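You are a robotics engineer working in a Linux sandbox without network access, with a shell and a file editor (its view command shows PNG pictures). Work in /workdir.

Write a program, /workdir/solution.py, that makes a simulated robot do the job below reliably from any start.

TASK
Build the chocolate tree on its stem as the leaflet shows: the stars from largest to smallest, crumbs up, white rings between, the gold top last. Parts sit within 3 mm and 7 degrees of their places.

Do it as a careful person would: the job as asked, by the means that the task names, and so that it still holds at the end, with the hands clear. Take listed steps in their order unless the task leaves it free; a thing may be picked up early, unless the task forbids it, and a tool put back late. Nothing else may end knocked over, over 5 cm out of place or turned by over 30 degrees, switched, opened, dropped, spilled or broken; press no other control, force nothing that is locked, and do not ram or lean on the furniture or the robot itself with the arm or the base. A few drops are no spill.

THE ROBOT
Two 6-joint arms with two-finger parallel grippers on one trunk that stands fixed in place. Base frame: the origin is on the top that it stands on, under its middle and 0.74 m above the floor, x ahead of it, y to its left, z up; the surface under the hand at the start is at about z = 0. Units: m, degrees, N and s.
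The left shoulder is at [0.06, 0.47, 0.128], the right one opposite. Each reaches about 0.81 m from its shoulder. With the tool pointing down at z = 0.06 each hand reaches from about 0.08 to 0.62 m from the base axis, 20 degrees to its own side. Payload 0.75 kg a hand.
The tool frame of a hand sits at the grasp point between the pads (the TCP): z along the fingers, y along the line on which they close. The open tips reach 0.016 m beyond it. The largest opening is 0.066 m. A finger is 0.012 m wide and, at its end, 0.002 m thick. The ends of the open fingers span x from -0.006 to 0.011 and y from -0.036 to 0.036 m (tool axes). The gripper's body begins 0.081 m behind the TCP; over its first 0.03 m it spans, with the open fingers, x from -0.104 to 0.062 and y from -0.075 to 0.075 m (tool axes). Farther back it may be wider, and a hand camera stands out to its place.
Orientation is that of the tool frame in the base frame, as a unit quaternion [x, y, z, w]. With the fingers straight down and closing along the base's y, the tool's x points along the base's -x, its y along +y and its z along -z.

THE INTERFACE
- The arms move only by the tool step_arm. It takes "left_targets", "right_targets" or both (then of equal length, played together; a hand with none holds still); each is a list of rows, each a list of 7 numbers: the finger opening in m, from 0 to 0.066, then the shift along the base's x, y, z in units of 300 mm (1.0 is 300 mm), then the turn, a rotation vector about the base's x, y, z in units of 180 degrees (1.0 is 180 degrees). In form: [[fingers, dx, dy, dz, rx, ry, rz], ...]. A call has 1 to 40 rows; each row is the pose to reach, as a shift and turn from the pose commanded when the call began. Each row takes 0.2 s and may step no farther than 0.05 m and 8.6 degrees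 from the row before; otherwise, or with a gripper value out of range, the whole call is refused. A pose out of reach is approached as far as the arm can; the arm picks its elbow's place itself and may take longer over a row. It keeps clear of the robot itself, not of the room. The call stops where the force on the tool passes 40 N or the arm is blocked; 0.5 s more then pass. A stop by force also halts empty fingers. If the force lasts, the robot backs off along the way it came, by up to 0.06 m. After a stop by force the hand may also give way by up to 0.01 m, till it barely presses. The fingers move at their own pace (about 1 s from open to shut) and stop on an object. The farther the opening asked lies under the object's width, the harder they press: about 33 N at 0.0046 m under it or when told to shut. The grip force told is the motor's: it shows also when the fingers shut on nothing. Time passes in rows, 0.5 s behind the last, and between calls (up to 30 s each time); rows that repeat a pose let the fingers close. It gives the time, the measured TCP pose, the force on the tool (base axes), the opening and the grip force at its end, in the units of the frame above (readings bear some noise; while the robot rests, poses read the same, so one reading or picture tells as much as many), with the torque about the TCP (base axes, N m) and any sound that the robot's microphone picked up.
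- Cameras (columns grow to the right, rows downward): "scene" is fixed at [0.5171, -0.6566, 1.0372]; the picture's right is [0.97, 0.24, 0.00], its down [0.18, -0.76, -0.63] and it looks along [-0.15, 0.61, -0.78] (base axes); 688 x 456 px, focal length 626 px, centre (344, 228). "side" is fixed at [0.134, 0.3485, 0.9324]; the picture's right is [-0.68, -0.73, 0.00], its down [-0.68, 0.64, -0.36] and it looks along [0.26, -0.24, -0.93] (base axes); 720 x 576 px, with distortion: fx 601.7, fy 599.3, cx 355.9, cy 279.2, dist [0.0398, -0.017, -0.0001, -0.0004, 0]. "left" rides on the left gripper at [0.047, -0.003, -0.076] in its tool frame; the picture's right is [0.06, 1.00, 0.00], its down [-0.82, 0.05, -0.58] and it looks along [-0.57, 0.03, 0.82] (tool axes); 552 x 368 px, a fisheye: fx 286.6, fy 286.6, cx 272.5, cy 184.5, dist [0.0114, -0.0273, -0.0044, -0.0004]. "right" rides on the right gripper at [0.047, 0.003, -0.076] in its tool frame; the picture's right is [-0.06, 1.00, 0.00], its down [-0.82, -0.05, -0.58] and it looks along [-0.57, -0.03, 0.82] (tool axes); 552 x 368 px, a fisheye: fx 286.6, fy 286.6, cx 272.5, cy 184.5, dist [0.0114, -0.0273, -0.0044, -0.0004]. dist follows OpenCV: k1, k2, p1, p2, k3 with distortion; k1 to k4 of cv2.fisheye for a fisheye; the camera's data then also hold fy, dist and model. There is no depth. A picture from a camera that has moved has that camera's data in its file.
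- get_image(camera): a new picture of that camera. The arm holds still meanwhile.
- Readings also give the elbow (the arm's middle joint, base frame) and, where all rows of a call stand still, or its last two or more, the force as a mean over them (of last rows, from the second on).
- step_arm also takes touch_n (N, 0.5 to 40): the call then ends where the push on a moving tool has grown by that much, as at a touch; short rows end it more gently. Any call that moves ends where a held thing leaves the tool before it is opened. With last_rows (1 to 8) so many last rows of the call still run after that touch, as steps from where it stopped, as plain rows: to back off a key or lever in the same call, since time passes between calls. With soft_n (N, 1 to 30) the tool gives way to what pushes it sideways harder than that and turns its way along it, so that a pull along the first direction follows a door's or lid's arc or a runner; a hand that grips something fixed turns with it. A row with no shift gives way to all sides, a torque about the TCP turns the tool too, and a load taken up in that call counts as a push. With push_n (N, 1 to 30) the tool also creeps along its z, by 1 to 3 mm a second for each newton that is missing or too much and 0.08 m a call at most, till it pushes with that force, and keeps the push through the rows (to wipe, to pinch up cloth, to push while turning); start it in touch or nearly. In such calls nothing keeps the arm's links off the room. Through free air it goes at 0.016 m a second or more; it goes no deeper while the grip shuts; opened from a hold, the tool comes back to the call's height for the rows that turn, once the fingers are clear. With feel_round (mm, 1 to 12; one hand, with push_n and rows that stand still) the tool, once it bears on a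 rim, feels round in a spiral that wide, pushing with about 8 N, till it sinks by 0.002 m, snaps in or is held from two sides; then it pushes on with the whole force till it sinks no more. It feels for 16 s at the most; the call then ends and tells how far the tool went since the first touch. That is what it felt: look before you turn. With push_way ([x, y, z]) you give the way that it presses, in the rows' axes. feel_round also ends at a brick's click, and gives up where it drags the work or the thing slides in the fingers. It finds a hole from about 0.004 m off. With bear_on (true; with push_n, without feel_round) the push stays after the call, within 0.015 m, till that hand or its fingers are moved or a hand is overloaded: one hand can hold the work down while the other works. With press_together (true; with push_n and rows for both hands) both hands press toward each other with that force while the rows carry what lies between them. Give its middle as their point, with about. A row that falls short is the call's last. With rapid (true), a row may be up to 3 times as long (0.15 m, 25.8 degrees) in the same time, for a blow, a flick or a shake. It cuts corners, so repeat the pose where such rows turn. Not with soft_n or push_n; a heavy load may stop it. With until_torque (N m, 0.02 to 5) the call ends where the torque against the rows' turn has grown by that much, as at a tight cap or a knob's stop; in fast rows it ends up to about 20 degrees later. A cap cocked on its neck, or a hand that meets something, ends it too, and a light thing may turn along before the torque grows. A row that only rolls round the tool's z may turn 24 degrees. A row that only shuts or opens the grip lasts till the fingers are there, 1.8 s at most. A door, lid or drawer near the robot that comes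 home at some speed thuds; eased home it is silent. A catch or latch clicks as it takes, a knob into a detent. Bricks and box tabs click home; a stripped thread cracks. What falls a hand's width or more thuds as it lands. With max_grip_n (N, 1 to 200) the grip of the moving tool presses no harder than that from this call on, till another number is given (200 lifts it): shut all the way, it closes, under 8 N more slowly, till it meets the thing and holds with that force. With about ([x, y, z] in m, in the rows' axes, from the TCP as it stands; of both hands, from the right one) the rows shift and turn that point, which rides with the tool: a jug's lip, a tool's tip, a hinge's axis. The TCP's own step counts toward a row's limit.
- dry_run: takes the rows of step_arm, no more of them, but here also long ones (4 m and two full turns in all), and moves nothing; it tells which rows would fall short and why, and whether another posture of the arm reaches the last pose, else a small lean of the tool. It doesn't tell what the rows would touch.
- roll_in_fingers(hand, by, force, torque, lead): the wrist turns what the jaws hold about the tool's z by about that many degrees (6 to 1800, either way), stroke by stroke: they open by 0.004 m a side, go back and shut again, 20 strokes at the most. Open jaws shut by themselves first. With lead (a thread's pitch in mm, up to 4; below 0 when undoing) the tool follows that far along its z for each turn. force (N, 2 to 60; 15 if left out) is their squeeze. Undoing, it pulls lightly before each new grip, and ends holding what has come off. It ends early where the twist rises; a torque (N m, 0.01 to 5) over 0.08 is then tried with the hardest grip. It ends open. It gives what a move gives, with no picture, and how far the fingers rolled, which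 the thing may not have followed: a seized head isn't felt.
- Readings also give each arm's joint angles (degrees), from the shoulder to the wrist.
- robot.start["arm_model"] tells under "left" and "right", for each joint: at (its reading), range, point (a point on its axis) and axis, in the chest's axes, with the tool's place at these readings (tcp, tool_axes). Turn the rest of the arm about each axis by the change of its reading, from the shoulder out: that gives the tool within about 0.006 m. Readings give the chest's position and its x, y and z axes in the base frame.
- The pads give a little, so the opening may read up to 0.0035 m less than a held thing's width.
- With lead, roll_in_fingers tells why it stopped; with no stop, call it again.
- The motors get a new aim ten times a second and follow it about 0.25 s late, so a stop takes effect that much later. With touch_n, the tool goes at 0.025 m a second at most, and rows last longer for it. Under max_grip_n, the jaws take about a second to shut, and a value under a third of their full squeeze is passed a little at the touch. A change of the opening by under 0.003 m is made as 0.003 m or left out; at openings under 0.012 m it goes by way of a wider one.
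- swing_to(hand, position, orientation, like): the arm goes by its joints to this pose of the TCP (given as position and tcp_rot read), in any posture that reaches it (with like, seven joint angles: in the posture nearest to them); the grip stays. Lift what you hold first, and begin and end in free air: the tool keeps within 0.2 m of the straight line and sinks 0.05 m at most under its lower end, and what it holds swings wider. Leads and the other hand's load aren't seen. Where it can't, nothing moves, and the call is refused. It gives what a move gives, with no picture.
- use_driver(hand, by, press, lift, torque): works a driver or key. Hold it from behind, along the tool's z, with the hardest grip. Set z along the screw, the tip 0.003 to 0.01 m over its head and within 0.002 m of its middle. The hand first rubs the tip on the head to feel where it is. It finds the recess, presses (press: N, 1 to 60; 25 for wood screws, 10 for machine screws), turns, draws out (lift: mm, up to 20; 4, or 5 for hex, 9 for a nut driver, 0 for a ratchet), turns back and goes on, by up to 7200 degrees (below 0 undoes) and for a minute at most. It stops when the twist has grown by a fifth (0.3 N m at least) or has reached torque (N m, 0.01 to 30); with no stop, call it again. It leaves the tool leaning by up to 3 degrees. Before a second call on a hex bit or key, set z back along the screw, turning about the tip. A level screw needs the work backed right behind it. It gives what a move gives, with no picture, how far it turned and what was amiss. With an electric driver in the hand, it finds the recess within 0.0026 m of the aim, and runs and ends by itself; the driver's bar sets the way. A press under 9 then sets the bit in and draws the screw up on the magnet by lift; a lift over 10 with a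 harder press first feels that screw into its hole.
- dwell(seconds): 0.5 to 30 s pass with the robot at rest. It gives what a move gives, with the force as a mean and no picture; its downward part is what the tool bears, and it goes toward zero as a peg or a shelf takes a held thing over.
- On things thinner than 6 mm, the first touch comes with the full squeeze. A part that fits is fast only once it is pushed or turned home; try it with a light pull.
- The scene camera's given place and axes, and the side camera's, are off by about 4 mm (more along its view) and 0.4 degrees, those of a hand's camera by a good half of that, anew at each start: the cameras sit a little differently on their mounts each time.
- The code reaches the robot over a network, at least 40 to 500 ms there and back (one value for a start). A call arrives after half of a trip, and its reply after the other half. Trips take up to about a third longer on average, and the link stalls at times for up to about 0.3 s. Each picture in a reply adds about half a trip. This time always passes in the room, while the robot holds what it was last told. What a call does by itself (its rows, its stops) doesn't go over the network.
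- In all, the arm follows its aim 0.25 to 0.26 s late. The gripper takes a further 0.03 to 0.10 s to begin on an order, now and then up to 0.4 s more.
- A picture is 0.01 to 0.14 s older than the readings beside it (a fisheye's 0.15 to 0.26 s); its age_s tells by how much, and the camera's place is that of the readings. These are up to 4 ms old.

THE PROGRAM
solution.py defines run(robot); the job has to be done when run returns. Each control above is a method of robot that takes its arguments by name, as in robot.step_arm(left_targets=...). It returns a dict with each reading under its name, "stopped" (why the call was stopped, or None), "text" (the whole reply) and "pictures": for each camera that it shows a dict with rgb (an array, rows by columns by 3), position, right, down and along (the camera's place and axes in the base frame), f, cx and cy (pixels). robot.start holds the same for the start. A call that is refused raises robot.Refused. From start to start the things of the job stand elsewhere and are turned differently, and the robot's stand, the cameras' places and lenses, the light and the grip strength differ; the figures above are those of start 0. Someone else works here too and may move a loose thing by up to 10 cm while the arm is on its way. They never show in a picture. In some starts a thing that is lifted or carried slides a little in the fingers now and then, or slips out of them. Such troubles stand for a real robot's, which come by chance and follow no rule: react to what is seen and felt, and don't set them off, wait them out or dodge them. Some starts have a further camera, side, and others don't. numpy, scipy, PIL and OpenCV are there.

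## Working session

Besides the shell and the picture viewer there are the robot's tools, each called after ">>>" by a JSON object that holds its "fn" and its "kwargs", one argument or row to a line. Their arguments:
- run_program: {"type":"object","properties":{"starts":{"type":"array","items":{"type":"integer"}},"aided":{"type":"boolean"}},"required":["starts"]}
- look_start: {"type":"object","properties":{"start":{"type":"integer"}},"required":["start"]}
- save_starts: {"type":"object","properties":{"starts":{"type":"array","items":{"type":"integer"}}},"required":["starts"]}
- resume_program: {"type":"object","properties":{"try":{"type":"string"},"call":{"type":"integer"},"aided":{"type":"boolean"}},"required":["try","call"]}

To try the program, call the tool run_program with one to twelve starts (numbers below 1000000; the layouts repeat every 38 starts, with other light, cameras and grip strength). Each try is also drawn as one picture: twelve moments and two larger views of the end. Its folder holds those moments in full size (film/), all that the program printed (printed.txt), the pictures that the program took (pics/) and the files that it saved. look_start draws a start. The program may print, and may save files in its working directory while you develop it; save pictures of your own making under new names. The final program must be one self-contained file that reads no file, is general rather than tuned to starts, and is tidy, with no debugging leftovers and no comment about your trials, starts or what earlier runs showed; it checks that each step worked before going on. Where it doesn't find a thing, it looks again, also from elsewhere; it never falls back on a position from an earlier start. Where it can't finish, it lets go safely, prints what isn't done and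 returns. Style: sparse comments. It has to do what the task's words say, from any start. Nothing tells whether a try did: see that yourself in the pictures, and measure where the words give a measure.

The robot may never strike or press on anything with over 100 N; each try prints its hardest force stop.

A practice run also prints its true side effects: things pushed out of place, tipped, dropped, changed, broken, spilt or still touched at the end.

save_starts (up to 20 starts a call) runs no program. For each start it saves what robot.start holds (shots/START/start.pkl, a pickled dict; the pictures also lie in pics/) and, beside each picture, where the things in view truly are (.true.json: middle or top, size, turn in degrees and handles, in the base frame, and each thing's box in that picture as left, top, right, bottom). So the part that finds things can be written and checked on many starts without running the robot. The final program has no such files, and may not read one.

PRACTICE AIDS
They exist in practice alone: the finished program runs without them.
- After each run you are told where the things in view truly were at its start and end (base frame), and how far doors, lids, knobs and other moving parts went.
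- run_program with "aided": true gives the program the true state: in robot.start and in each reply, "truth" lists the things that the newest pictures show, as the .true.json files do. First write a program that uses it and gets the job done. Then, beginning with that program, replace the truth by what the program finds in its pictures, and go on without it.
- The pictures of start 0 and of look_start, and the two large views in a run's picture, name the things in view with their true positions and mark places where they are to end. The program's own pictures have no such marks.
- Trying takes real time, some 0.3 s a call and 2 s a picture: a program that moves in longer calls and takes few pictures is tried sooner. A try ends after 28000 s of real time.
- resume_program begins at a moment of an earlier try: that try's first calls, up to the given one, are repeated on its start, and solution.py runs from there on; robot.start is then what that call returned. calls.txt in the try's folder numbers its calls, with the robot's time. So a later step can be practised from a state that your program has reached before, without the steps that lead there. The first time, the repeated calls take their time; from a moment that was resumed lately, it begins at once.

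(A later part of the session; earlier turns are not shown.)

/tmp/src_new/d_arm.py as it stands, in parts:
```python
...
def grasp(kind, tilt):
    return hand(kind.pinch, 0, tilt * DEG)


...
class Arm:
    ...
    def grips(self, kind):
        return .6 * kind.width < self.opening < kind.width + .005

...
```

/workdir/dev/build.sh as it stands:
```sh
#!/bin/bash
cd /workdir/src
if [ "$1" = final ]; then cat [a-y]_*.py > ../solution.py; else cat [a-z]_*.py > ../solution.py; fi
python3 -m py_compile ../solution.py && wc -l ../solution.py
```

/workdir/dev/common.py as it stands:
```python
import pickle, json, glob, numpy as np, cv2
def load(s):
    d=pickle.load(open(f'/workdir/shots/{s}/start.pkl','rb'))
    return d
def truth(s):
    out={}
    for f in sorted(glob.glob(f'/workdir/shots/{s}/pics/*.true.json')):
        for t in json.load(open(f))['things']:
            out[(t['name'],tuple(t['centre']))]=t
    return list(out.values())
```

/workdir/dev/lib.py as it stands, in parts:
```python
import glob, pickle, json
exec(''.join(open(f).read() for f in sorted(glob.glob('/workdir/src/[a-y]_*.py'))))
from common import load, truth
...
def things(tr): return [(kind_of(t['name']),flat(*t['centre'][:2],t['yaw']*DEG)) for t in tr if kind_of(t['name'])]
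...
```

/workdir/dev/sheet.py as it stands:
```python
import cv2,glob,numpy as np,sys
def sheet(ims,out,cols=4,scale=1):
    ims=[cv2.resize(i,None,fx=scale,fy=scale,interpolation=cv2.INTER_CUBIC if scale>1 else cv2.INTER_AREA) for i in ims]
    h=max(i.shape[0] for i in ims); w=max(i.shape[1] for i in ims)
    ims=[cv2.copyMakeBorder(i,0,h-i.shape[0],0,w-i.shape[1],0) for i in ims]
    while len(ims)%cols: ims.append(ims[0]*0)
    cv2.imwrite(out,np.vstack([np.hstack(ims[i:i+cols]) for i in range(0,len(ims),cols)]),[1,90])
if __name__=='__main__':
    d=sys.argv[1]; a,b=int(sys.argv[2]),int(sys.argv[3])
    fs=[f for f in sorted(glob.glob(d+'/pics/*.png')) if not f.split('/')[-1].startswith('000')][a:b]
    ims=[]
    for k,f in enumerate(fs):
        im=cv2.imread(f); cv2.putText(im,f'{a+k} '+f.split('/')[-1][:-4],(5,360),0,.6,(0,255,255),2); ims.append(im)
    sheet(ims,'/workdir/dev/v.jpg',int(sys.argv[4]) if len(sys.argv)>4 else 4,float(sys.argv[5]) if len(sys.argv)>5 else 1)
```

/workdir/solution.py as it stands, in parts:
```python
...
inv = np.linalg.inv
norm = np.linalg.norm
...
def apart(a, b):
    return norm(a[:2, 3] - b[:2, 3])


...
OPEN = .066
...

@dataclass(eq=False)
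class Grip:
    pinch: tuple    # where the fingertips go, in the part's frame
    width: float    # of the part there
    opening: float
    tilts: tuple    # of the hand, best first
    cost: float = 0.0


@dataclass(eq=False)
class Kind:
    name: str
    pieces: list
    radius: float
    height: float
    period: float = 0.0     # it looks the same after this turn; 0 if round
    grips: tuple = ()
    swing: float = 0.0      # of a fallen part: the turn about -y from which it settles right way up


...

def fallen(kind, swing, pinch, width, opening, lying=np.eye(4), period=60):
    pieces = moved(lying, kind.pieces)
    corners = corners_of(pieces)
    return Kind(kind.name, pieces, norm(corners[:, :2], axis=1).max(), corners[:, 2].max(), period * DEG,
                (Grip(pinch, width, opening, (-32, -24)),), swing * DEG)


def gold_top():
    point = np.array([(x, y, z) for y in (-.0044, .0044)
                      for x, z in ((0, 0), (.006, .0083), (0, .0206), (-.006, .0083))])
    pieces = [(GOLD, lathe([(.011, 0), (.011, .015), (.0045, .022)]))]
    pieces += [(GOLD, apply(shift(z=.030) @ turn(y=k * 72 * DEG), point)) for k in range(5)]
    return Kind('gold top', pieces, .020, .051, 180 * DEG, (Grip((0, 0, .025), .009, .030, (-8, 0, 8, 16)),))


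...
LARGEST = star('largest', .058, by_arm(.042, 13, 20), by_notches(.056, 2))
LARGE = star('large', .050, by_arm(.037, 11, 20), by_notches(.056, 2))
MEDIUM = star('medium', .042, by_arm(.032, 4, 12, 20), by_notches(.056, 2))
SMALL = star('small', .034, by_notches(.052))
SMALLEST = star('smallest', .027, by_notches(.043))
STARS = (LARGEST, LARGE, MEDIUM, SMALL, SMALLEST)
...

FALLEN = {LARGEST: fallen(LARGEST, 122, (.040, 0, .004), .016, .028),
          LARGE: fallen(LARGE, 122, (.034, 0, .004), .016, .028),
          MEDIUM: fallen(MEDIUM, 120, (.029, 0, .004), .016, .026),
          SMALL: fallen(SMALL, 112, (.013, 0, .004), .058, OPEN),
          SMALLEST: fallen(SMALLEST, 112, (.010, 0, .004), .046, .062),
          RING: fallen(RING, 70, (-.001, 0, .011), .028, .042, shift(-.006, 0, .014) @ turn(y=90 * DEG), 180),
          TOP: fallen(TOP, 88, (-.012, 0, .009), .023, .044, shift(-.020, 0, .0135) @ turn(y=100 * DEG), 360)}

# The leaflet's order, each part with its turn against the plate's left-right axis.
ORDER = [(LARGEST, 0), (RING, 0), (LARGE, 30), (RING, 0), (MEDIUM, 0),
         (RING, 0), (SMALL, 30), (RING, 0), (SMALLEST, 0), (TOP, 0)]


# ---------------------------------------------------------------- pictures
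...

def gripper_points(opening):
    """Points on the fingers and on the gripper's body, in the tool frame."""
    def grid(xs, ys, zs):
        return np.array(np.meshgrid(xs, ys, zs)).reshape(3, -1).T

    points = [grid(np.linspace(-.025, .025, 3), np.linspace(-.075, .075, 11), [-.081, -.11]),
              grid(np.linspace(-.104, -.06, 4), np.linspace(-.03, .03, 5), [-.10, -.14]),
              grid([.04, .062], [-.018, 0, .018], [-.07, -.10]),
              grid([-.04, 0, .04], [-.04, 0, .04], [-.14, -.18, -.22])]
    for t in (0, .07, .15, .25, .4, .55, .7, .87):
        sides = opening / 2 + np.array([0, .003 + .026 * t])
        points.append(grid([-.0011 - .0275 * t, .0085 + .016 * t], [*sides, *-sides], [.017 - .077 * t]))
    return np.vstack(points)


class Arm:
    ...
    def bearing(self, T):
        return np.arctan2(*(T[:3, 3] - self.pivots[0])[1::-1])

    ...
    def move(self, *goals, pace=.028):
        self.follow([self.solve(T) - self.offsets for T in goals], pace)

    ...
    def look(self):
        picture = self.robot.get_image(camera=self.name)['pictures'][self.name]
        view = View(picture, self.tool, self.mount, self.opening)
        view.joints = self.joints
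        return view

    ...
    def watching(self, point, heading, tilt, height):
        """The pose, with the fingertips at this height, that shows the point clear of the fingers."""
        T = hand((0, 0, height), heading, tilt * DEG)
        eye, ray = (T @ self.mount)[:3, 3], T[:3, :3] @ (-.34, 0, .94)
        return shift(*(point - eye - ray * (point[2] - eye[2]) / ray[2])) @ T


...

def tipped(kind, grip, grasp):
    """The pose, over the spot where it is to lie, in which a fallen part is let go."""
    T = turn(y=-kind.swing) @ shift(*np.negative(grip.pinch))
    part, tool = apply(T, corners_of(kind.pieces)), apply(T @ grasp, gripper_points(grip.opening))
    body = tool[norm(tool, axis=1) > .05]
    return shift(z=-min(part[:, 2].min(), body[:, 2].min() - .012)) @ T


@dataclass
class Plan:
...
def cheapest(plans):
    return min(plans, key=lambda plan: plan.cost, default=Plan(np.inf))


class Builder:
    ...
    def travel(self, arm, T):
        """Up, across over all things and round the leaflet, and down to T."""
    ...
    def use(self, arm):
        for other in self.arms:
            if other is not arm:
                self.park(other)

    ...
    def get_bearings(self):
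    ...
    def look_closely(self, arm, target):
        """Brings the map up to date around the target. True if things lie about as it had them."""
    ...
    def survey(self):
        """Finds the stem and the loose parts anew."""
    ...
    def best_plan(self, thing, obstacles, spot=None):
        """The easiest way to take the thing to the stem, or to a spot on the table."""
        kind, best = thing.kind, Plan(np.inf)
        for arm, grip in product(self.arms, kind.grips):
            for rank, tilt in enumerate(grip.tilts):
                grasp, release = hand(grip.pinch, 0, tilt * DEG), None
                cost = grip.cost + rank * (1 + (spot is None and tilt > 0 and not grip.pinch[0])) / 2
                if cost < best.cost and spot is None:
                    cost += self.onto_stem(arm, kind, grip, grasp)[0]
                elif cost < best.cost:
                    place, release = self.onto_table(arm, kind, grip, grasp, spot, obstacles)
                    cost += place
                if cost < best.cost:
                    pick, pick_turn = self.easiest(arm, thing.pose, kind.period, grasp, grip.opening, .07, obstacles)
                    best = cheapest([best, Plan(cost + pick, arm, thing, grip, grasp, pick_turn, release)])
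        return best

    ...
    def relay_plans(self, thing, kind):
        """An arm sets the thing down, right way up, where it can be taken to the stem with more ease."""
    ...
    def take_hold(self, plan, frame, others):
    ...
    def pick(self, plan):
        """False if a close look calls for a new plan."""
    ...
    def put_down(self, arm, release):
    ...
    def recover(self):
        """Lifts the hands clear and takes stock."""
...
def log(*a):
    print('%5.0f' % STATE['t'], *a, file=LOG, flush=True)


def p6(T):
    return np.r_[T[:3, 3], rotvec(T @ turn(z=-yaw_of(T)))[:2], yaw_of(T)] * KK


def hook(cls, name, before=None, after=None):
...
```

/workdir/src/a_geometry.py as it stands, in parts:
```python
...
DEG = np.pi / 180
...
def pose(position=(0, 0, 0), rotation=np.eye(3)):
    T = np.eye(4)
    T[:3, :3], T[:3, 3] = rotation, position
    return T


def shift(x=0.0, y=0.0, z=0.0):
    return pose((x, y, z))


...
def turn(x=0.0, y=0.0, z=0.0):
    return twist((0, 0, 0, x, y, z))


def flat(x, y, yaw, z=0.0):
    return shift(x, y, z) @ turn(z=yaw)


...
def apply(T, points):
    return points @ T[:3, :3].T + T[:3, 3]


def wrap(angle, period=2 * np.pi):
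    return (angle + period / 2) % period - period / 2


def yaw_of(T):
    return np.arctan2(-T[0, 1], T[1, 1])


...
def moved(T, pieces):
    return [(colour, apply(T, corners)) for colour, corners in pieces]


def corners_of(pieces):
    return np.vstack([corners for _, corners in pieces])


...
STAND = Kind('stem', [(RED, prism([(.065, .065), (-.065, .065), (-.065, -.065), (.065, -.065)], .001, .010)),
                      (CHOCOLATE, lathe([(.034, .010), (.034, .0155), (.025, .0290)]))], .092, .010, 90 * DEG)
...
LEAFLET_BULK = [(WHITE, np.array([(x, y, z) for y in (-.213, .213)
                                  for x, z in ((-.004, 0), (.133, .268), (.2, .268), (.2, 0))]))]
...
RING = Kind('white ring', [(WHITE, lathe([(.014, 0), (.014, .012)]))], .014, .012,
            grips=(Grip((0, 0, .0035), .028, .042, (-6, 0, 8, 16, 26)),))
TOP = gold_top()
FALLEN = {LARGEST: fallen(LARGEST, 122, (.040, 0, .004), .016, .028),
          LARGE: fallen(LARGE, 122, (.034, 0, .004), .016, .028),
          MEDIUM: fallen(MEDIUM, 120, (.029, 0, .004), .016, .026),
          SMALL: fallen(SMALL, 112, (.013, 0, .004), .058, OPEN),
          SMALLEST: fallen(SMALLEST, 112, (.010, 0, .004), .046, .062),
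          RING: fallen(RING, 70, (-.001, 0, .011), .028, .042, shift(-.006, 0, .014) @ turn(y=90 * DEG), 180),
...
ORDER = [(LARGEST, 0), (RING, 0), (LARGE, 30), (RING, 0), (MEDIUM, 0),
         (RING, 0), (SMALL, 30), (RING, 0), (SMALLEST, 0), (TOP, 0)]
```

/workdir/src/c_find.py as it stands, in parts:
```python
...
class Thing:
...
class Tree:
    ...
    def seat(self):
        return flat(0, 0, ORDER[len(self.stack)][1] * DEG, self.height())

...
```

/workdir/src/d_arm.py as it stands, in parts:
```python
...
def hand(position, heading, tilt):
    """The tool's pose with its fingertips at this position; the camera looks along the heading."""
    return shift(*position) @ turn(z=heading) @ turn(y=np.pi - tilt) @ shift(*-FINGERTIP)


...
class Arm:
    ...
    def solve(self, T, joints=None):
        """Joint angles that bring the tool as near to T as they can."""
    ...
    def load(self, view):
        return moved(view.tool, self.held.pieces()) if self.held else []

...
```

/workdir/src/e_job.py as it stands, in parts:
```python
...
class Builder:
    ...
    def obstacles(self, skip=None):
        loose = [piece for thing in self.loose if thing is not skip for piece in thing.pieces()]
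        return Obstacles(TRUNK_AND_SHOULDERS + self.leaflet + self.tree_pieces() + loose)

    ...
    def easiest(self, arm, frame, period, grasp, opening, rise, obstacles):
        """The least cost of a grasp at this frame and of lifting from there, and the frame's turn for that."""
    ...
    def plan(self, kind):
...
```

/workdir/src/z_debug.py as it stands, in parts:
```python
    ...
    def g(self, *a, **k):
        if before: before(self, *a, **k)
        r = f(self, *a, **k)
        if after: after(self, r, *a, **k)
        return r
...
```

```bash
cd /workdir/dev; cat > t9.py <<'E'
from lib import *
import time,sys
class R:
    def __init__(s,d): s.start=d
rng=np.random.default_rng(int(sys.argv[1]))
for s in range(int(sys.argv[1]),38,int(sys.argv[2])):
    b=Builder(R(load(s))); TH=things(truth(s)); t0=time.time()
    T=[T for k,T in TH if k is STAND][0]; b.tree.pose=flat(*T[:2,3],90*DEG+wrap(yaw_of(T)-90*DEG,90*DEG))
    b.loose=[Thing(k,T) for k,T in TH if k is not STAND]; out=[]
    lf=[t for t in truth(s) if 'leaflet' in t['name']][0]; b.leaflet=moved(flat(*lf['centre'][:2],(lf['yaw']+90)*DEG)@shift(x=-.096),LEAFLET_BULK)
    for i,(kind,_) in enumerate(ORDER):
        thing=[t for t in b.loose if t.kind is kind][0]
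        if kind is not RING or i==7:
            thing.kind=FALLEN[kind]; thing.pose=thing.pose@turn(z=rng.uniform(0,6.28))
            try:
                p=b.plan(kind); A=p.release@p.grasp; j=p.arm.solve(A)/DEG
                out.append('%s%d:%.1f(z%.0f fr%.0f p%.0f)'%(p.arm.name[0],round(np.degrees(np.arctan2(p.grasp[0,2],-p.grasp[2,2]))),p.cost,apply(p.release,corners_of(thing.kind.pieces))[:,2].min()*1e3,j[3],j[4]))
            except Trouble as e: out.append('XX')
        b.loose.remove(thing); b.tree.stack.append(Thing(kind,b.tree.seat()))
    print(s,' '.join(out),'%.0fs'%(time.time()-t0),flush=True)
E
export OMP_NUM_THREADS=1; (timeout 560 python3 t9.py 0 4 > o0.txt 2>&1 &) ; timeout 560 python3 t9.py 1 4 > o1.txt 2>&1; sleep 5; cat o0.txt o1.txt
```

```text
0 l-32:5.3(z-0 fr129 p54) l-32:4.2(z-0 fr106 p71) l-24:4.9(z18 fr-96 p91) r-32:4.4(z8 fr100 p65) XX l-32:5.0(z18 fr74 p87) r-32:4.0(z2 fr73 p50) 55s
4 l-32:5.2(z-0 fr72 p108) r-32:5.2(z-0 fr149 p43) l-24:5.3(z18 fr80 p115) r-32:5.3(z8 fr-50 p99) r-32:4.0(z-0 fr49 p44) l-32:4.9(z18 fr77 p87) XX 61s
8 l-32:4.9(z-0 fr101 p66) r-32:5.7(z-0 fr68 p108) l-32:5.2(z3 fr53 p109) r-32:4.9(z8 fr120 p45) r-32:3.7(z-0 fr-32 p37) l-32:5.6(z18 fr74 p87) XX 54s
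12 l-32:5.9(z-0 fr-56 p105) r-32:4.7(z-0 fr66 p119) l-32:5.1(z3 fr-68 p97) r-32:5.2(z8 fr-39 p108) XX l-32:5.2(z18 fr-61 p93) r-24:7.6(z16 fr52 p84) 29s
16 l-32:5.1(z-0 fr73 p106) r-32:4.7(z-0 fr63 p116) l-32:5.1(z3 fr53 p111) r-32:5.4(z8 fr77 p87) r-32:3.5(z-0 fr-32 p37) l-32:5.3(z18 fr74 p87) r-32:5.3(z2 fr109 p37) 50s
20 l-32:4.7(z-0 fr105 p69) r-32:4.6(z-0 fr88 p92) l-32:5.2(z3 fr115 p73) r-32:5.0(z8 fr56 p116) XX l-32:4.7(z18 fr-80 p86) r-32:4.8(z2 fr59 p75) 58s
24 l-32:4.4(z-0 fr106 p70) r-32:5.0(z-0 fr91 p89) l-32:4.6(z3 fr89 p88) r-32:3.9(z8 fr82 p83) r-32:3.7(z-0 fr41 p39) l-32:4.6(z18 fr-80 p87) XX 69s
28 l-32:4.1(z-0 fr101 p74) l-32:4.5(z-0 fr106 p71) l-32:5.0(z3 fr79 p93) r-32:4.3(z8 fr100 p65) r-32:4.9(z-0 fr49 p34) l-32:5.2(z18 fr-86 p81) r-32:3.8(z2 fr73 p50) 75s
32 l-32:4.8(z-0 fr71 p106) r-24:5.7(z12 fr77 p112) l-32:5.1(z3 fr56 p106) r-32:5.8(z8 fr-56 p97) r-32:2.8(z-0 fr39 p40) l-32:5.3(z18 fr118 p63) r-32:4.9(z2 fr70 p39) 52s
36 l-32:4.7(z-0 fr-67 p112) r-32:4.8(z-0 fr56 p118) l-32:4.9(z3 fr93 p86) r-32:5.0(z8 fr77 p87) XX l-32:4.9(z18 fr52 p102) r-24:6.0(z16 fr98 p34) 51s
36 l13:0.1 l-6:0.0 l11:0.0 l-6:0.0 l4:1.0 r8:2.4 r8:2.5 r8:2.3 l-8:0.0 r-8:3.1> l-8:0.3 9s
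1 l-32:5.0(z-0 fr-89 p91) r-32:4.5(z-0 fr101 p67) l-32:4.2(z3 fr-86 p92) r-32:3.9(z8 fr67 p112) XX l-32:5.0(z18 fr-80 p87) XX 59s
5 l-32:4.9(z-0 fr78 p104) r-32:4.8(z-0 fr108 p75) l-32:5.0(z3 fr73 p97) r-32:5.0(z8 fr100 p65) XX l-32:5.4(z18 fr61 p98) r-24:5.4(z16 fr98 p34) 53s
9 l-32:5.4(z-0 fr68 p107) r-32:5.1(z-0 fr72 p107) l-32:4.9(z3 fr64 p104) r-32:5.3(z8 fr59 p98) r-24:4.9(z-0 fr50 p33) l-32:5.7(z18 fr61 p98) r-32:5.5(z2 fr65 p65) 53s
13 l-24:6.3(z-0 fr-72 p105) r-32:5.5(z-0 fr141 p35) l-32:5.0(z3 fr103 p80) r-32:5.1(z8 fr-50 p99) r-32:2.7(z-0 fr-6 p33) l-32:4.8(z18 fr63 p98) XX 42s
17 l-32:4.5(z-0 fr75 p106) r-32:4.6(z-0 fr127 p52) l-32:4.3(z3 fr-100 p66) r-32:6.2(z8 fr55 p106) r-32:5.2(z-0 fr32 p40) l-32:5.7(z18 fr120 p45) r-32:6.8(z2 fr65 p53) 60s
21 l-32:5.0(z-0 fr80 p96) r-32:4.7(z-0 fr83 p97) l-32:4.8(z3 fr105 p69) r-32:4.3(z8 fr100 p65) r-32:4.2(z-0 fr49 p34) l-32:5.3(z18 fr67 p90) r-32:4.4(z2 fr73 p50) 74s
25 l-32:5.0(z-0 fr82 p98) r-32:4.9(z-0 fr122 p46) l-32:4.2(z3 fr69 p114) r-32:4.4(z8 fr110 p48) r-24:6.5(z-0 fr53 p37) l-32:3.9(z18 fr92 p61) XX 49s
29 l-32:4.0(z-0 fr83 p105) r-32:4.8(z-0 fr73 p116) l-32:4.7(z3 fr116 p66) r-32:4.7(z8 fr86 p74) r-32:4.2(z-0 fr-49 p51) l-32:5.5(z18 fr-64 p90) r-32:5.0(z2 fr63 p68) 77s
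33 l-32:4.3(z-0 fr103 p71) r-32:5.1(z-0 fr56 p118) l-32:4.4(z3 fr92 p81) r-32:4.7(z8 fr64 p101) r-32:4.5(z-0 fr39 p40) l-32:4.9(z18 fr93 p74) r-32:4.2(z2 fr66 p58) 65s
```

```bash
cd /workdir/dev; cat > t10.py <<'E'
from lib import *
import time,sys
class R:
    def __init__(s,d): s.start=d
for s in range(0,38,3):
    b=Builder(R(load(s))); TH=things(truth(s)); t0=time.time()
    T=[T for k,T in TH if k is STAND][0]; b.tree.pose=flat(*T[:2,3],90*DEG+wrap(yaw_of(T)-90*DEG,90*DEG))
    lf=[t for t in truth(s) if 'leaflet' in t['name']][0]; b.leaflet=moved(flat(*lf['centre'][:2],(lf['yaw']+90)*DEG)@shift(x=-.096),LEAFLET_BULK)
    P=[T for k,T in TH if k is TOP][0]; ob=b.obstacles(); K=FALLEN[TOP]; g=K.grips[0]
    rows=[]
    for head,tilt in ((0,-32),(0,-20),(180,45),(0,0)):
        rows.append(''.join(str(min(9,int(c))) if np.isfinite(c:=min(b.easiest(a,flat(*P[:2,3],y*DEG),2*np.pi,hand(g.pinch,head*DEG,tilt*DEG),g.opening,.07,ob)[0] for a in b.arms)) else '.' for y in range(0,360,20)))
    print(s,P[:2,3],*rows)
E
python3 t10.py
```

```text
0 [ 0.33 -0.12] 00000000011...1000 00000000112...1100 22..01200116821112 00000000122...2110
3 [ 0.3  -0.31] 0000000001...00000 0000000011...10000 3...322222..222222 0000000122...21100
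6 [ 0.45 -0.12] .....10011...11176 ...4000011...21102 .....00011394112.. 0000000112...21100
9 [ 0.37 -0.26] 0002000001...10000 0000000012...11000 3...22222259212222 0000000112...21100
12 [ 0.22 -0.28] 0021000000...10000 00000000012..21000 33..332222....2222 0000000112...22110
15 [ 0.38 -0.17] 08...10001...10000 01..700011...21000 2....8211139411122 0000000112...21100
18 [ 0.3  -0.23] 0000000001...10000 0000000011...11000 2...32222229422222 0000000112...21100
21 [ 0.49 -0.2 ] ....500011..110000 09..000112...11000 .....311117821111. 0000000122...21100
24 [ 0.4  -0.16] ....500001...11006 3..2000011...21000 .....0011139411127 0000000112...21100
27 [ 0.25 -0.09] 00000000001...1000 00000000011...1100 22..62201113941112 00000000112...2110
30 [ 0.25 -0.31] 0000000001...10000 0000000011...11000 3...32222.....2222 0000000112...21100
33 [ 0.39 -0.18] 0780000001...10000 0000000011...11000 2...22211139411122 0000000112...21100
36 [ 0.37 -0.22] ...4000001...10040 ...0000011...11000 ....32221149311249 0000000112...21100
```

```bash
cd /workdir; cat > dev/ed.py <<'E'
def edit(path, pairs):
    s=open(path).read()
    for a,b in pairs:
        assert s.count(a)==1,(path,s.count(a),a)
        s=s.replace(a,b)
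    open(path,'w').write(s)
def between(path,a,b,new):
    s=open(path).read(); i=s.index(a); j=s.index(b,i) if b else len(s)
    open(path,'w').write(s[:i]+new+s[j:])
def sub(path,a,b):
    s=open(path).read(); assert a in s,(path,a); open(path,'w').write(s.replace(a,b))
A,B,C,D,E,Z=['/workdir/src/'+n+'.py' for n in ('a_geometry','b_vision','c_find','d_arm','e_job','z_debug')]
E
python3 - <<'X'
import sys; sys.path.insert(0,'dev')
from ed import *
edit(A,[('''    cost: float = 0.0
''','''    cost: float = 0.0
    heading: float = 0.0
    last_tilt: float = 0.0  # from which a fallen part, let go, settles right way up
'''),("    swing: float = 0.0      # of a fallen part: the turn about -y from which it settles right way up\n","    fallen: bool = False\n")])
between(A,"def fallen(","def gold_top",'''def fallen(kind, lying, period, *grips):
    pieces = moved(lying, kind.pieces)
    corners = corners_of(pieces)
    return Kind(kind.name, pieces, norm(corners[:, :2], axis=1).max(), corners[:, 2].max(), period, grips, True)


def flipped(kind, x, width, opening, last_tilt):
    return fallen(kind, np.eye(4), kind.period, Grip((x, 0, .004), width, opening, (-32, -22), last_tilt=last_tilt))


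''')
between(A,"FALLEN = {","# The leaflet's order",'''FALLEN = {
    LARGEST: flipped(LARGEST, .040, .016, .028, 90),
    LARGE: flipped(LARGE, .034, .016, .028, 90),
    MEDIUM: flipped(MEDIUM, .029, .016, .026, 88),
    SMALL: flipped(SMALL, .013, .058, OPEN, 80),
    SMALLEST: flipped(SMALLEST, .010, .046, .062, 80),
    RING: fallen(RING, shift(-.006, 0, .014) @ turn(y=90 * DEG), 180 * DEG,
                 Grip((0, 0, .011), .028, .042, (-22, -10, 2), last_tilt=46)),
    TOP: fallen(TOP, shift(-.020, 0, .0135) @ turn(y=100 * DEG), 360 * DEG,
                Grip((-.012, 0, .009), .023, .044, (-32, -24, 0), last_tilt=56),
                Grip((-.012, 0, .009), .023, .044, (45,), cost=1, heading=180, last_tilt=-40))}

''')
edit(D,[('''def gripper_points(''','''def grasp_of(grip, tilt):
    """The tool's pose in the part's frame."""
    return hand(grip.pinch, grip.heading * DEG, tilt * DEG)


def gripper_points(''')])
between(E,"def tipped(","@dataclass",'''def tipped(kind, grip, grasp):
    """The pose, over the spot where it is to lie, in which a fallen part is let go."""
    tool = hand((0, 0, 0), 0, grip.last_tilt * DEG)
    part, points = apply(tool @ inv(grasp), corners_of(kind.pieces)), apply(tool, gripper_points(grip.opening))
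    body = points[norm(points, axis=1) > .05]
    return shift(z=-min(part[:, 2].min(), body[:, 2].min() - .012)) @ tool @ inv(grasp)


''')
sub(E,"kind.swing","kind.fallen"); sub(Z,"kind.swing","kind.fallen")
sub(E,"hand(grip.pinch, 0, tilt * DEG)","grasp_of(grip, tilt)")
edit(E,[("cost = grip.cost + rank * (1 + (spot is None and tilt > 0 and not grip.pinch[0])) / 2","cost = grip.cost + rank * (2 if kind.fallen else 1 if spot is None and tilt > 0 and not grip.pinch[0] else .5)")])
open(Z,'a').write('''

# ---- harness: lay parts in their fallen poses, then let the program right them
TEST = None


def truth_of(name):
    return [(np.round(np.array(t['centre']) * 1e3), t['yaw'], t.get('tilt')) for t in STATE['last'].get('truth', []) if t['name'].split()[0] == name.split()[0]]


def harness(b):
    b.get_bearings()
    order = list(ORDER)
    for kind in TEST:
        try:
            ORDER.sort(key=lambda item: item[0] is not kind)
            log('TEST', kind.name)
            thing = min((t for t in b.loose if t.kind is kind), key=lambda t: t.pose[0, 3])
            if kind in STARS:
                spoil = FALLEN[kind]
            else:
                g = kind.grips[0]
                spoil = fallen(kind, np.eye(4), kind.period, Grip((0, 0, .005) if kind is RING else g.pinch, g.width, g.opening, (-30,) if kind is RING else (-10,), last_tilt=57 if kind is RING else 50))
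            thing.kind = spoil
            plan = b.plan(kind) if kind is not RING else cheapest(b.relay_plans(thing, kind))
            arm = plan.arm; b.use(arm); arm.jaws = OPEN
            b.travel(arm, shift(z=.07) @ thing.pose @ turn(z=plan.pick_turn) @ plan.grasp)
            b.look_closely(arm, thing); thing.kind = spoil
            b.take_hold(plan, thing.pose @ turn(z=plan.pick_turn), [])
            b.loose.remove(thing); arm.move(shift(z=.04) @ arm.tool, pace=.012)
            b.put_down(arm, plan.release)
            b.survey()
            for attempt in range(5):
                things = [t for t in b.loose if t.kind.name == kind.name]
                thing = min(things, key=lambda t: apart(t.pose, plan.release))
                if thing.kind.fallen:
                    plan = cheapest(b.relay_plans(thing, kind)); log('TEST plan', plan.cost, plan.arm.name, p6(plan.release @ plan.grasp))
                    if b.pick(plan):
                        b.put_down(plan.arm, plan.release)
                else:
                    arm = plan.arm; b.use(arm); arm.jaws = OPEN
                    b.travel(arm, arm.watching(thing.pose[:3, 3], arm.bearing(thing.pose), 0, .07))
                    b.look_closely(arm, thing); log('TEST seen', thing.kind.fallen, p6(thing.pose), truth_of(kind.name))
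                    if not thing.kind.fallen:
                        break
        except Trouble:
            b.recover()
        except Exception:
            log(traceback.format_exc()); b.recover()
        ORDER[:] = order


_build = Builder.build
Builder.build = lambda b: harness(b) if TEST else _build(b)
_put = Builder.put_down
hook(Arm, 'let_go', before=lambda s, *a: TEST and s.held and (s.look(), log('TEST release', p6(s.tool @ s.held.pose), 'mid', apply(s.tool @ s.held.pose, corners_of(s.held.kind.pieces).mean(0)) * 1e3, truth_of(s.held.kind.name))))
''')
X
cd dev; ./build.sh; sed -i 's/^TEST = None/TEST = [LARGEST, LARGE, MEDIUM, SMALL, SMALLEST, RING, TOP]/' ../solution.py; export OMP_NUM_THREADS=1; timeout 300 python3 t9.py 0 12
```

```text
1550 ../solution.py
0 l-32:5.3(z-0 fr129 p54) l-32:4.2(z-0 fr106 p71) l-32:5.0(z3 fr-89 p87) r-32:4.4(z8 fr100 p65) r2:7.1(z0 fr56 p48) l-32:5.0(z18 fr74 p87) r-32:4.0(z2 fr73 p50) 88s
12 l-32:5.7(z-0 fr-56 p105) r-32:4.6(z-0 fr66 p119) l-32:5.1(z3 fr-68 p97) r-32:5.1(z8 fr-39 p108) r-22:3.0(z0 fr-35 p34) l-32:5.2(z18 fr-61 p93) r-32:5.7(z2 fr-54 p73) 51s
24 l-32:4.4(z-0 fr106 p70) r-32:4.7(z0 fr91 p89) l-32:4.6(z3 fr89 p88) r-32:3.9(z8 fr82 p83) r-22:5.1(z0 fr60 p36) l-32:4.7(z18 fr-80 p87) r0:7.7(z0 fr60 p71) 79s
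36 l-32:5.1(z-0 fr-67 p112) r-32:5.0(z-0 fr56 p118) l-32:4.9(z3 fr93 p86) r-32:4.9(z8 fr77 p87) r2:11.9(z0 fr58 p29) l-32:4.9(z18 fr52 p102) r-32:4.6(z2 fr79 p30) 70s
```

>>> {"fn": "run_program", "kwargs": {
  "starts": [3,14],
  "aided": true
}}

```text
start 3: the program ran to its end; ended at 1411 s after 561 calls; force stops 0; side effects: none; picture: runs/012_start3/film.png
truly, at the start (base frame, m): chocolate tree stem middle [0.219, -0.019, 0.073], turned -99.0 degrees; largest chocolate star middle [0.239, 0.133, 0.006], turned -94.0 degrees; white chocolate ring middle [0.344, 0.134, 0.006], turned 146.0 degrees; large chocolate star middle [0.236, -0.179, 0.006], turned -91.0 degrees; white chocolate ring middle [0.351, -0.067, 0.006], turned -64.0 degrees; medium chocolate star middle [0.161, 0.297, 0.006], turned -80.0 degrees; white chocolate ring middle [0.325, 0.205, 0.006], turned -107.0 degrees; small chocolate star middle [0.103, -0.314, 0.006], turned -65.0 degrees; white chocolate ring middle [0.378, -0.187, 0.006], turned -111.0 degrees; smallest chocolate star middle [0.279, 0.337, 0.006], turned -92.0 degrees; gold tree top middle [0.303, -0.31, 0.026], turned -110.0 degrees; tree leaflet middle [0.494, 0.07, 0.133], turned -87.0 degrees
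truly, at the end (base frame, m): chocolate tree stem middle [0.219, -0.019, 0.073], turned -99.0 degrees; largest chocolate star middle [0.11, 0.116, 0.006], turned 170.0 degrees; white chocolate ring middle [0.344, 0.134, 0.006], turned 146.0 degrees; large chocolate star middle [0.296, -0.235, 0.006], turned -103.0 degrees; white chocolate ring middle [0.351, -0.067, 0.006], turned -64.0 degrees; medium chocolate star middle [0.159, 0.287, 0.006], turned -69.0 degrees; white chocolate ring middle [0.167, -0.203, 0.006], turned 105.0 degrees; small chocolate star middle [0.103, -0.314, 0.006], turned -65.0 degrees; white chocolate ring middle [0.378, -0.187, 0.006], turned -111.0 degrees; smallest chocolate star middle [0.279, 0.337, 0.006], turned -92.0 degrees; gold tree top middle [0.297, 0.168, 0.009], turned -170.0 degrees
Not on the stem: largest star, white ring, large star, white ring, medium star, white ring, small star, white ring, smallest star, gold top.
stack 0 t 1410.9 troubles ['the large star is no longer in its place', 'the left arm stopped: stopped in row 5 (left hand): the held thing lef', 'the small star is out of reach', 'the smallest star is out of reach', 'the gold top is no longer in its place']

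start 14: the program ran to its end; ended at 1807 s after 657 calls; force stops 0; side effects: none; picture: runs/012_start14/film.png
truly, at the start (base frame, m): chocolate tree stem middle [0.242, 0.007, 0.073], turned -85.0 degrees; largest chocolate star middle [0.23, 0.15, 0.006], turned -90.0 degrees; white chocolate ring middle [0.359, -0.006, 0.006], turned -108.0 degrees; large chocolate star middle [0.244, -0.123, 0.006], turned -178.0 degrees; white chocolate ring middle [0.33, -0.147, 0.006], turned 19.0 degrees; medium chocolate star middle [0.14, 0.29, 0.006], turned -25.0 degrees; white chocolate ring middle [0.332, 0.139, 0.006], turned -157.0 degrees; small chocolate star middle [0.245, -0.264, 0.006], turned -172.0 degrees; white chocolate ring middle [0.372, -0.225, 0.006], turned -65.0 degrees; smallest chocolate star middle [0.314, 0.309, 0.006], turned -20.0 degrees; gold tree top middle [0.324, -0.314, 0.026], turned -92.0 degrees; tree leaflet middle [0.55, 0.091, 0.133], turned -72.0 degrees
truly, at the end (base frame, m): chocolate tree stem middle [0.242, 0.007, 0.073], turned -85.0 degrees; largest chocolate star middle [0.23, 0.15, 0.006], turned -90.0 degrees; white chocolate ring middle [0.359, -0.006, 0.006], turned -108.0 degrees; large chocolate star middle [0.423, -0.131, 0.006], turned 123.0 degrees; white chocolate ring middle [0.107, 0.177, 0.006], turned -33.0 degrees; medium chocolate star middle [0.114, -0.259, 0.006], turned 7.0 degrees; white chocolate ring middle [0.332, 0.139, 0.006], turned -157.0 degrees; small chocolate star middle [0.245, -0.264, 0.006], turned -172.0 degrees; white chocolate ring middle [0.372, -0.225, 0.006], turned -65.0 degrees; smallest chocolate star middle [0.314, 0.309, 0.006], turned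 -20.0 degrees; gold tree top middle [0.308, -0.178, 0.026], turned -40.0 degrees
Not on the stem: largest star, white ring, large star, white ring, medium star, white ring, small star, white ring, smallest star, gold top.
stack 0 t 1806.7 troubles ['the largest star is no longer in its place', 'the medium star is no longer in its place', 'the small star is out of reach', 'the smallest star is out of reach']
```

```bash
cd /workdir; for s in 3 14; do echo == $s; grep -E "TEST|PLAN|TROUBLE|STOPPED|SOUND|TRUTH|sink|grip 0.0 |held off|Error|File" runs/012_start$s/log.txt | sed 's/array//g; s/chocolate //' | cut -c1-190; done
```

```text
== 3
    6 TRUTH tree stem [219. -19.  73.] -99.0 0
  148 TEST largest star
  148 PLAN call 60 largest star left 0.016 tilt -32 cost 6.1 [238.8 138.7] [ 85.7 123.6  54.5  17.7 120.7 171.6] FALLEN
  210    sink True 2 [-0.7 -0.5  0.8] F [ 0.3 -1.9  5.2]
  211    grip 0.0 0.0148 25.0 [ 0.8  0.7 -0.8  0.3 -0.2  0.4]
  213 TRUTH largest star [236. 137.  34.] -93.0 2
  220 TRUTH largest star [195. 143. 212.] -140.0 22
  226 TRUTH largest star [168. 115. 219.] 42.0 80
  233 TRUTH largest star [ 99.  97. 241.] 174.0 119
  235 TRUTH largest star [ 99. 113.  98.] 171.0 120
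  237 TRUTH largest star [ 93. 120.  73.] 171.0 122
  241    sink True 3 [ 0.6 -0.1  1.3] F [-4.8  9.7  8.9]
  241 TEST release [ 86.2 123.5  55.8  18.7 121.2 171.4] mid [ 90.4 122.9  53.1] [(([ 93., 119.,  51.]), 168.0, 124)]
  243 TRUTH largest star [109. 117.   6.] 169.0 180
  322 TEST seen True [108.  118.4   0.1  -0.2  -0.1  49.7] [(([109., 117.,   6.]), 169.0, 180)]
  322 TEST plan 5.5462557294984 left [126.8 117.5  90.  -13.1 -89.  171.6]
  346    sink True 2 [-0.7  0.5  0.4] F [-1.4  2.2  3.6]
  347    grip 0.0 0.0148 24.7 [ 0.1  0.  -0.2 -0.   0.2 -0.1]
  349 TRUTH largest star [108. 120.  34.] 170.0 178
  349  held off nominal [ 0.3 -0.6 -1.1 -0.2  1.6  0.9]
  356 TRUTH largest star [144. 131. 210.] 119.0 149
  362 TRUTH largest star [103.  92. 240.] -177.0 65
  366 TRUTH largest star [ 96. 116. 104.] 170.0 55
  369 TRUTH largest star [ 94. 119.  76.] 171.0 56
  372    sink True 2 [-1.4  0.1  1. ] F [-1.2  2.8  3. ]
  372 TEST release [ 84.2 123.7  55.5  17.4 120.9 171.9] mid [ 88.4 123.1  52.8] [(([ 92., 120.,  52.]), 170.0, 56)]
  374 TRUTH largest star [110. 116.   6.] 170.0 0
  390 TEST seen False [108.8 117.5   0.3  -0.3  -0.1 170.5] [(([110., 116.,   6.]), 170.0, 0)]
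  390 TEST large star
  390 PLAN call 141 large star right 0.016 tilt -32 cost 4.4 [ 240.9 -175.5] [219.6 218.7  47.7 106.7  59.1 119. ] FALLEN
  424    sink True 2 [-0.4 -0.2  0.8] F [0.2 2.  5. ]
  425    grip 0.0 0.0148 25.0 [ 0.1 -0.1 -0.4 -0.   0.   0.1]
  427 TRUTH large star [ 236. -186.   36.] -91.0 2
  434 TRUTH large star [224. 126. 221.] -152.0 100
  438 TRUTH large star [230. 219.  85.] -173.0 126
  441 TRUTH large star [228. 209.  67.] -172.0 127
  445    sink True 3 [-0.5  1.1  1.1] F [ -6.1 -11.1   3.9]
  445 TEST release [219.1 219.8  48.8 106.3  59.6 119.2] mid [221.2 216.1  46.1] [(([227., 212.,  44.]), -171.0, 126)]
  446 TRUTH large star [235. 203.   6.] 177.0 180
  523 TEST seen True [231.4 207.5   2.8   0.2   0.   -2.6] [(([235., 203.,   6.]), 177.0, 180)]
  523 TEST plan 4.467902846584188 left [ 277.4 -208.6   78.1   60.3   66.8  -42.1]
  557    sink True 2 [-0.3 -0.4  0.7] F [-0.6  1.8  3.8]
  558    grip 0.0 0.0148 25.1 [-0.1  0.  -0.2 -0.   0.  -0. ]
  560 TRUTH large star [232. 207.  34.] 176.0 178
  560  held off nominal [-0.8  0.2 -1.3  0.3  0.6 -0.1]
  566 TRUTH large star [ 294. -181.  222.] -126.0 74
  570 TRUTH large star [ 302. -240.   88.] -114.0 55
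  573 TRUTH large star [ 299. -235.   67.] -115.0 57
  584    sink True 9 [-2.1 -0.4  1. ] F [ 1.1 -3.7  6.9]
  584 TEST release [ 303.8 -234.7   48.7  -83.3  -91.2  -42.4] mid [ 300.7 -231.9   45.9] [(([ 297., -236.,   43.]), -114.0, 53)]
  586 TRUTH large star [ 296. -235.    6.] -103.0 0
  601 TROUBLE call 228 the large star is no longer in its place
  656 TEST medium star
  656 PLAN call 255 medium star left 0.016 tilt -32 cost 6.2 [157.  301.8] [ 245.7  122.5   44.1 -116.6   28.4 -103.7] FALLEN
  700    sink True 2 [ 0.1 -1.   0.2] F [ 1.6 -2.2  9.2]
  702    grip 0.0 0.0148 25.2 [-4.5 -1.1  0.3 -0.1  0.4 -0.3]
  704 TRUTH medium star [158. 303.  38.] -84.0 2
  706 STOPPED call 273 stopped in row 5 (left hand): the held thing left the tool; the commanded pose is now the measured one
  706 TRUTH medium star [159. 287.   6.] -69.0 0
  706 TROUBLE call 273 the left arm stopped: stopped in row 5 (left hand): the held thing left the tool; the commanded pose is now the measured one
  706 TEST release [156.  304.7 132.1   1.6   0.1 -79.7] mid [156.1 304.5 137.1] [(([159., 287.,   6.]), -69.0, 0)]
  758 TEST small star
  758 TROUBLE call 302 the small star is out of reach
  829 TEST smallest star
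  829 TROUBLE call 331 the smallest star is out of reach
  899 TEST white ring
  941    sink True 3 [-0.5 -0.3 -0.8] F [ 0.5 -2.2  4.3]
  942    grip 0.0 0.0263 25.1 [-0.5  0.3 -1.   0.1 -0.2 -0.2]
  944 TRUTH white ring [321. 210.  34.] -106.0 2
  950 TRUTH white ring [253. 111. 202.] 179.0 88
  952 TRUTH white ring [255. 112.  67.] 177.0 89
  955 TRUTH white ring [253. 117.  38.] -168.0 87
  959    sink True 3 [-1.8  0.7  0.4] F [-6.   5.4  9.2]
  959 TEST release [ 246.9  115.9   14.4  -84.    22.6 -104.6] mid [248.5 121.7  14.7] [(([344., 134.,   6.]), 146.0, 0), (([351., -67.,   6.]), -64.0, 0), (([250., 119.,  14.]), -167.0, 87)
  963 TRUTH white ring [248. 120.  14.] 164.0 90
 1035 TEST seen True [247.9 124.2  -0.3   0.1  -0.   75.2] [(([344., 134.,   6.]), 146.0, 0), (([351., -67.,   6.]), -64.0, 0), (([248., 120.,  14.]), 164.0, 90), (([ 378., -187.,    6.]), -
 1035 TEST plan 9.420610031363243 left [ 164.7 -192.    24.2  111.6   74.1  -56.4]
 1067    sink True 3 [-0.4  0.1 -0.2] F [-0.4 -0.5  4.9]
 1068    grip 0.0 0.0259 25.2 [-0.   0.2 -0.2  0.   0.2 -0.1]
 1070 TRUTH white ring [246. 125.  42.] 170.0 89
 1070  held off nominal [-0.4 -0.1  0.4 -0.   0.8 -0.3]
 1076 TRUTH white ring [208. -36. 215.] 167.0 54
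 1084 TRUTH white ring [ 175. -205.   67.] 107.0 19
 1086 TRUTH white ring [ 167. -201.   32.] 106.0 21
 1095    sink True 7 [-2.1 -0.8  2.4] F [ -1.5 -14.3   9. ]
 1095 TEST release [ 173.5 -209.3    8.   -59.9  -35.5  -58.5] mid [ 166.8 -198.1   12.8] [(([344., 134.,   6.]), 146.0, 0), (([351., -67.,   6.]), -64.0, 0), (([ 165., -203.,    9.]), 106.0
 1098 TRUTH white ring [ 167. -203.    6.] 105.0 0
 1109 TEST seen False [ 170.7 -200.9    2.5   -0.1   -0.   -58.5] [(([344., 134.,   6.]), 146.0, 0), (([351., -67.,   6.]), -64.0, 0), (([ 167., -203.,    6.]), 105.0, 0), (([ 378., -187.,  
 1109 TEST gold top
 1109 PLAN call 443 gold top right 0.009 tilt -10 cost 5.3 [ 311.8 -307.1] [266.6 201.4   9.5  59.3   9.4  99. ] FALLEN
 1139    sink True 4 [-0.1 -0.1 -0.2] F [1.9 2.3 4.5]
 1140    grip 0.0 0.0086 25.1 [ 0.6 -1.2 -0.3 -0.  -0.  -0.3]
 1142 TRUTH gold tree top [ 301. -313.   57.] -109.0 1
 1149 TRUTH gold tree top [279. 178. 184.] -80.0 60
 1151 TRUTH gold tree top [278. 177.  65.] -79.0 61
 1158    sink True 3 [-0.3 -0.2  1.4] F [-3.2 -5.8  5.6]
 1158 TEST release [266.4 201.2  10.9  59.7   8.7  98.3] mid [268.5 186.4  19.4] [(([275., 173.,  22.]), -80.0, 60)]
 1162 TRUTH gold tree top [297. 168.   9.] -170.0 100
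 1234 TROUBLE call 495 the gold top is no longer in its place
== 14
    6 TRUTH tree stem [242.   7.  73.] -85.0 0
  165 TEST largest star
  165 PLAN call 63 largest star left 0.016 tilt -32 cost 6.0 [229.2 152.6] [  85.9  115.    54.5  -24.6  119.5 -168.4] FALLEN
  226 TROUBLE call 75 the largest star is no longer in its place
  285 TEST large star
  285 PLAN call 102 large star right 0.016 tilt -32 cost 4.9 [ 243.9 -121.5] [ 418.8 -121.7   47.7  104.    63.7  121.5] FALLEN
  329    sink True 3 [-0.4  0.   0.4] F [-0.8  1.5  4.6]
  330    grip 0.0 0.0146 33.0 [-0.   0.5 -0.2  0.2 -0.   0.1]
  332 TRUTH large star [ 243. -129.   34.] -179.0 2
  339 TRUTH large star [ 348. -138.  215.] 138.0 75
  344 TRUTH large star [ 421. -122.   91.] -54.0 122
  347 TRUTH large star [ 423. -129.   65.] -57.0 122
  354    sink True 5 [ 2.4 -1.8  1. ] F [-3.9 -4.2 10.8]
  354 TEST release [ 421.2 -123.5   48.7  105.8   62.5  120.6] mid [ 423.3 -127.2   45.9] [(([ 422., -128.,   43.]), -57.0, 127)]
  356 TRUTH large star [ 423. -135.    6.] -56.0 180
  436 TEST seen True [ 422.6 -135.5    1.2    0.2   -0.3    3.4] [(([ 423., -135.,    6.]), -56.0, 180)]
  436 TEST plan 4.673696656229092 right [ 438.9 -154.5   78.1  -76.7  -47.   121.5]
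  466    sink True 3 [-0.4 -0.3 -0.3] F [1.  3.  2.7]
  468    grip 0.0 0.0146 33.0 [-0.2  0.1 -0.4  0.1 -0.1  0. ]
  470  held off nominal [-0.9 -0.5 -0.3 -0.5  1.6  0.6]
  477 TRUTH large star [ 423. -122.  248.] 125.0 66
  480 TRUTH large star [ 423. -121.  100.] 124.0 55
  483 TRUTH large star [ 422. -131.   66.] 124.0 58
  490    sink True 5 [ 3.  -1.1  1.5] F [ 1.4 -1.4  8.6]
  490 TEST release [ 421.8 -122.8   49.2  105.7   62.6  120.5] mid [ 423.9 -126.4   46.4] [(([ 422., -129.,   43.]), 125.0, 53)]
  492 TRUTH large star [ 423. -131.    6.] 123.0 0
  509 TEST seen False [ 422.7 -132.     1.     0.2   -0.1  122. ] [(([ 423., -131.,    6.]), 123.0, 0)]
  509 TEST medium star
  509 PLAN call 185 medium star left 0.016 tilt -32 cost 5.6 [140.4 294. ] [ 102.5 -276.3   44.1 -109.    50.2 -114.7] FALLEN
  546    sink True 3 [-0.3 -0.5 -0.1] F [ 1.4 -2.3  6.8]
  547    grip 0.0 0.0146 32.5 [-3.1 -0.4 -0.1  0.1  0.  -0.3]
  549 TRUTH medium star [138. 295.  40.] -28.0 1
  556 TRUTH medium star [ 120. -172.  213.] -14.0 98
  560 TRUTH medium star [ 111. -277.   76.] -6.0 121
  574    sink True 8 [ 0.4 -0.4  1.4] F [-3.8 12.2  8.4]
  574 TEST release [ 102.9 -276.7   45.5 -109.6   50.6 -114.7] mid [ 104.6 -272.8   42.9] [(([ 108., -273.,   38.]), -6.0, 122)]
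  577 TRUTH medium star [ 114. -259.    6.] 7.0 180
  660 TROUBLE call 243 the medium star is no longer in its place
  807 TEST small star
  807 TROUBLE call 301 the small star is out of reach
  984 TEST smallest star
  984 TROUBLE call 361 the smallest star is out of reach
 1153 TEST white ring
 1208    sink True 2 [-0.4  0.8  0.8] F [-1.2 -1.7  2.5]
 1210    grip 0.0 0.0263 33.2 [ 0.3 -0.  -0.4  0.2 -0.1  0.2]
 1214 TRUTH white ring [ 338. -137.  204.] 17.0 3
 1216 TRUTH white ring [ 335. -132.   51.] 17.0 2
 1222 TRUTH white ring [ 289. -118.   40.] -38.0 88
 1225    sink True 2 [-1.4 -0.8  0.7] F [-0.8 -5.8  5.5]
 1225 TEST release [ 293.6 -120.4   14.6    5.7  -87.     4.3] mid [ 287.6 -120.9   14.9] [(([359.,  -6.,   6.]), -108.0, 0), (([ 287., -118.,   14.]), -29.0, 88), (([332., 139.,   6.]), -15
 1230 TRUTH white ring [ 286. -122.   14.] -85.0 90
 1378 TEST plan 7.449586775017865 right [116.5 172.9  24.2 -98.5 -90.9 132.7]
 1434    sink True 3 [-0.1  0.3 -0.4] F [1.9 2.3 3.2]
 1435    grip 0.0 0.0258 33.0 [-0.3  0.  -0.5  0.1  0.1 -0. ]
 1437  held off nominal [ 0.6  0.1  1.3  0.4 -0.4 -0.4]
 1444 TRUTH white ring [189.  41. 202.] -75.0 128
 1450 TRUTH white ring [111. 177.  62.] -28.0 159
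 1453 TRUTH white ring [108. 177.  34.] -31.0 158
 1463    sink True 7 [1.6 0.8 1. ] F [ 4.7 10.6 11.5]
 1463 TEST release [104.6 188.3   6.6  52.7  46.  131.7] mid [113.3 178.4  11.4] [(([359.,  -6.,   6.]), -108.0, 0), (([108., 177.,   8.]), -33.0, 173), (([332., 139.,   6.]), -157.0, 0), ((
 1467 TRUTH white ring [107. 177.   6.] -33.0 180
 1479 TEST seen False [110.7 179.6   2.2   0.    0.  131.7] [(([359.,  -6.,   6.]), -108.0, 0), (([107., 177.,   6.]), -33.0, 180), (([332., 139.,   6.]), -157.0, 0), (([ 372., -225.,    6.]
 1479 TEST gold top
 1479 PLAN call 531 gold top right 0.009 tilt -10 cost 3.9 [ 322.  -313.8] [127.6 281.5   9.5  59.6   6.8  96.5] FALLEN
 1505    sink True 4 [-0.5  0.1 -0.6] F [1.  1.  4.9]
 1507    grip 0.0 0.0084 33.6 [-0.1 -0.2 -0.4 -0.1  0.1  0.2]
 1509 TRUTH gold tree top [ 320. -317.   55.] -91.0 1
 1515 TRUTH gold tree top [128. 225. 219.] -83.0 60
 1518 TRUTH gold tree top [131. 256.  54.] -83.0 60
 1533    sink True 8 [ 0.1 -1.6 -4.1] F [ 1.4 10.4  6.4]
 1533 TEST release [127.6 279.9   5.4  61.    7.9  97.3] mid [129.6 265.   13.5] [(([125., 255.,  17.]), -83.0, 76)]
 1538 TRUTH gold tree top [125. 255.  17.] -81.0 76
 1682 TEST plan 3.7938148669698455 left [ 300.8 -172.3   24.3   79.5   95.2  -39.9]
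 1720 REPLAN True [126.7 259.2   7.8 -20.6  -0.1 -82.3]
 1720 TEST plan 3.7989901421437113 left [ 300.8 -172.3   24.3   79.5   95.2  -39.9]
 1748    sink True 4 [ 0.3 -2.3 -0.1] F [ 0.  -1.7  4.3]
 1750    grip 0.0 0.0204 33.2 [ 0.3  0.4 -0.1  0.2  0.  -0.1]
 1752 TRUTH gold tree top [124. 259.  51.] -81.0 77
 1752  held off nominal [-1.1 -0.3 -0.9 -1.7 -2.4 -0.3]
 1759 TRUTH gold tree top [ 311. -181.  218.] -39.0 12
 1761 TRUTH gold tree top [ 312. -182.   66.] -39.0 11
 1774    sink True 7 [-1.3 -1.3 -0.6] F [ 0.3 -7.5  6.6]
 1774 TEST release [ 316.  -187.4   22.8  -57.8  -67.9  -40.4] mid [ 307.9 -180.5   19.8] [(([ 308., -178.,   26.]), -40.0, 0)]
 1778 TRUTH gold tree top [ 308. -178.   26.] -40.0 0
 1790 TEST seen False [ 306.8 -178.     3.4    0.1   -0.1  -42. ] [(([ 308., -178.,   26.]), -40.0, 0)]
```

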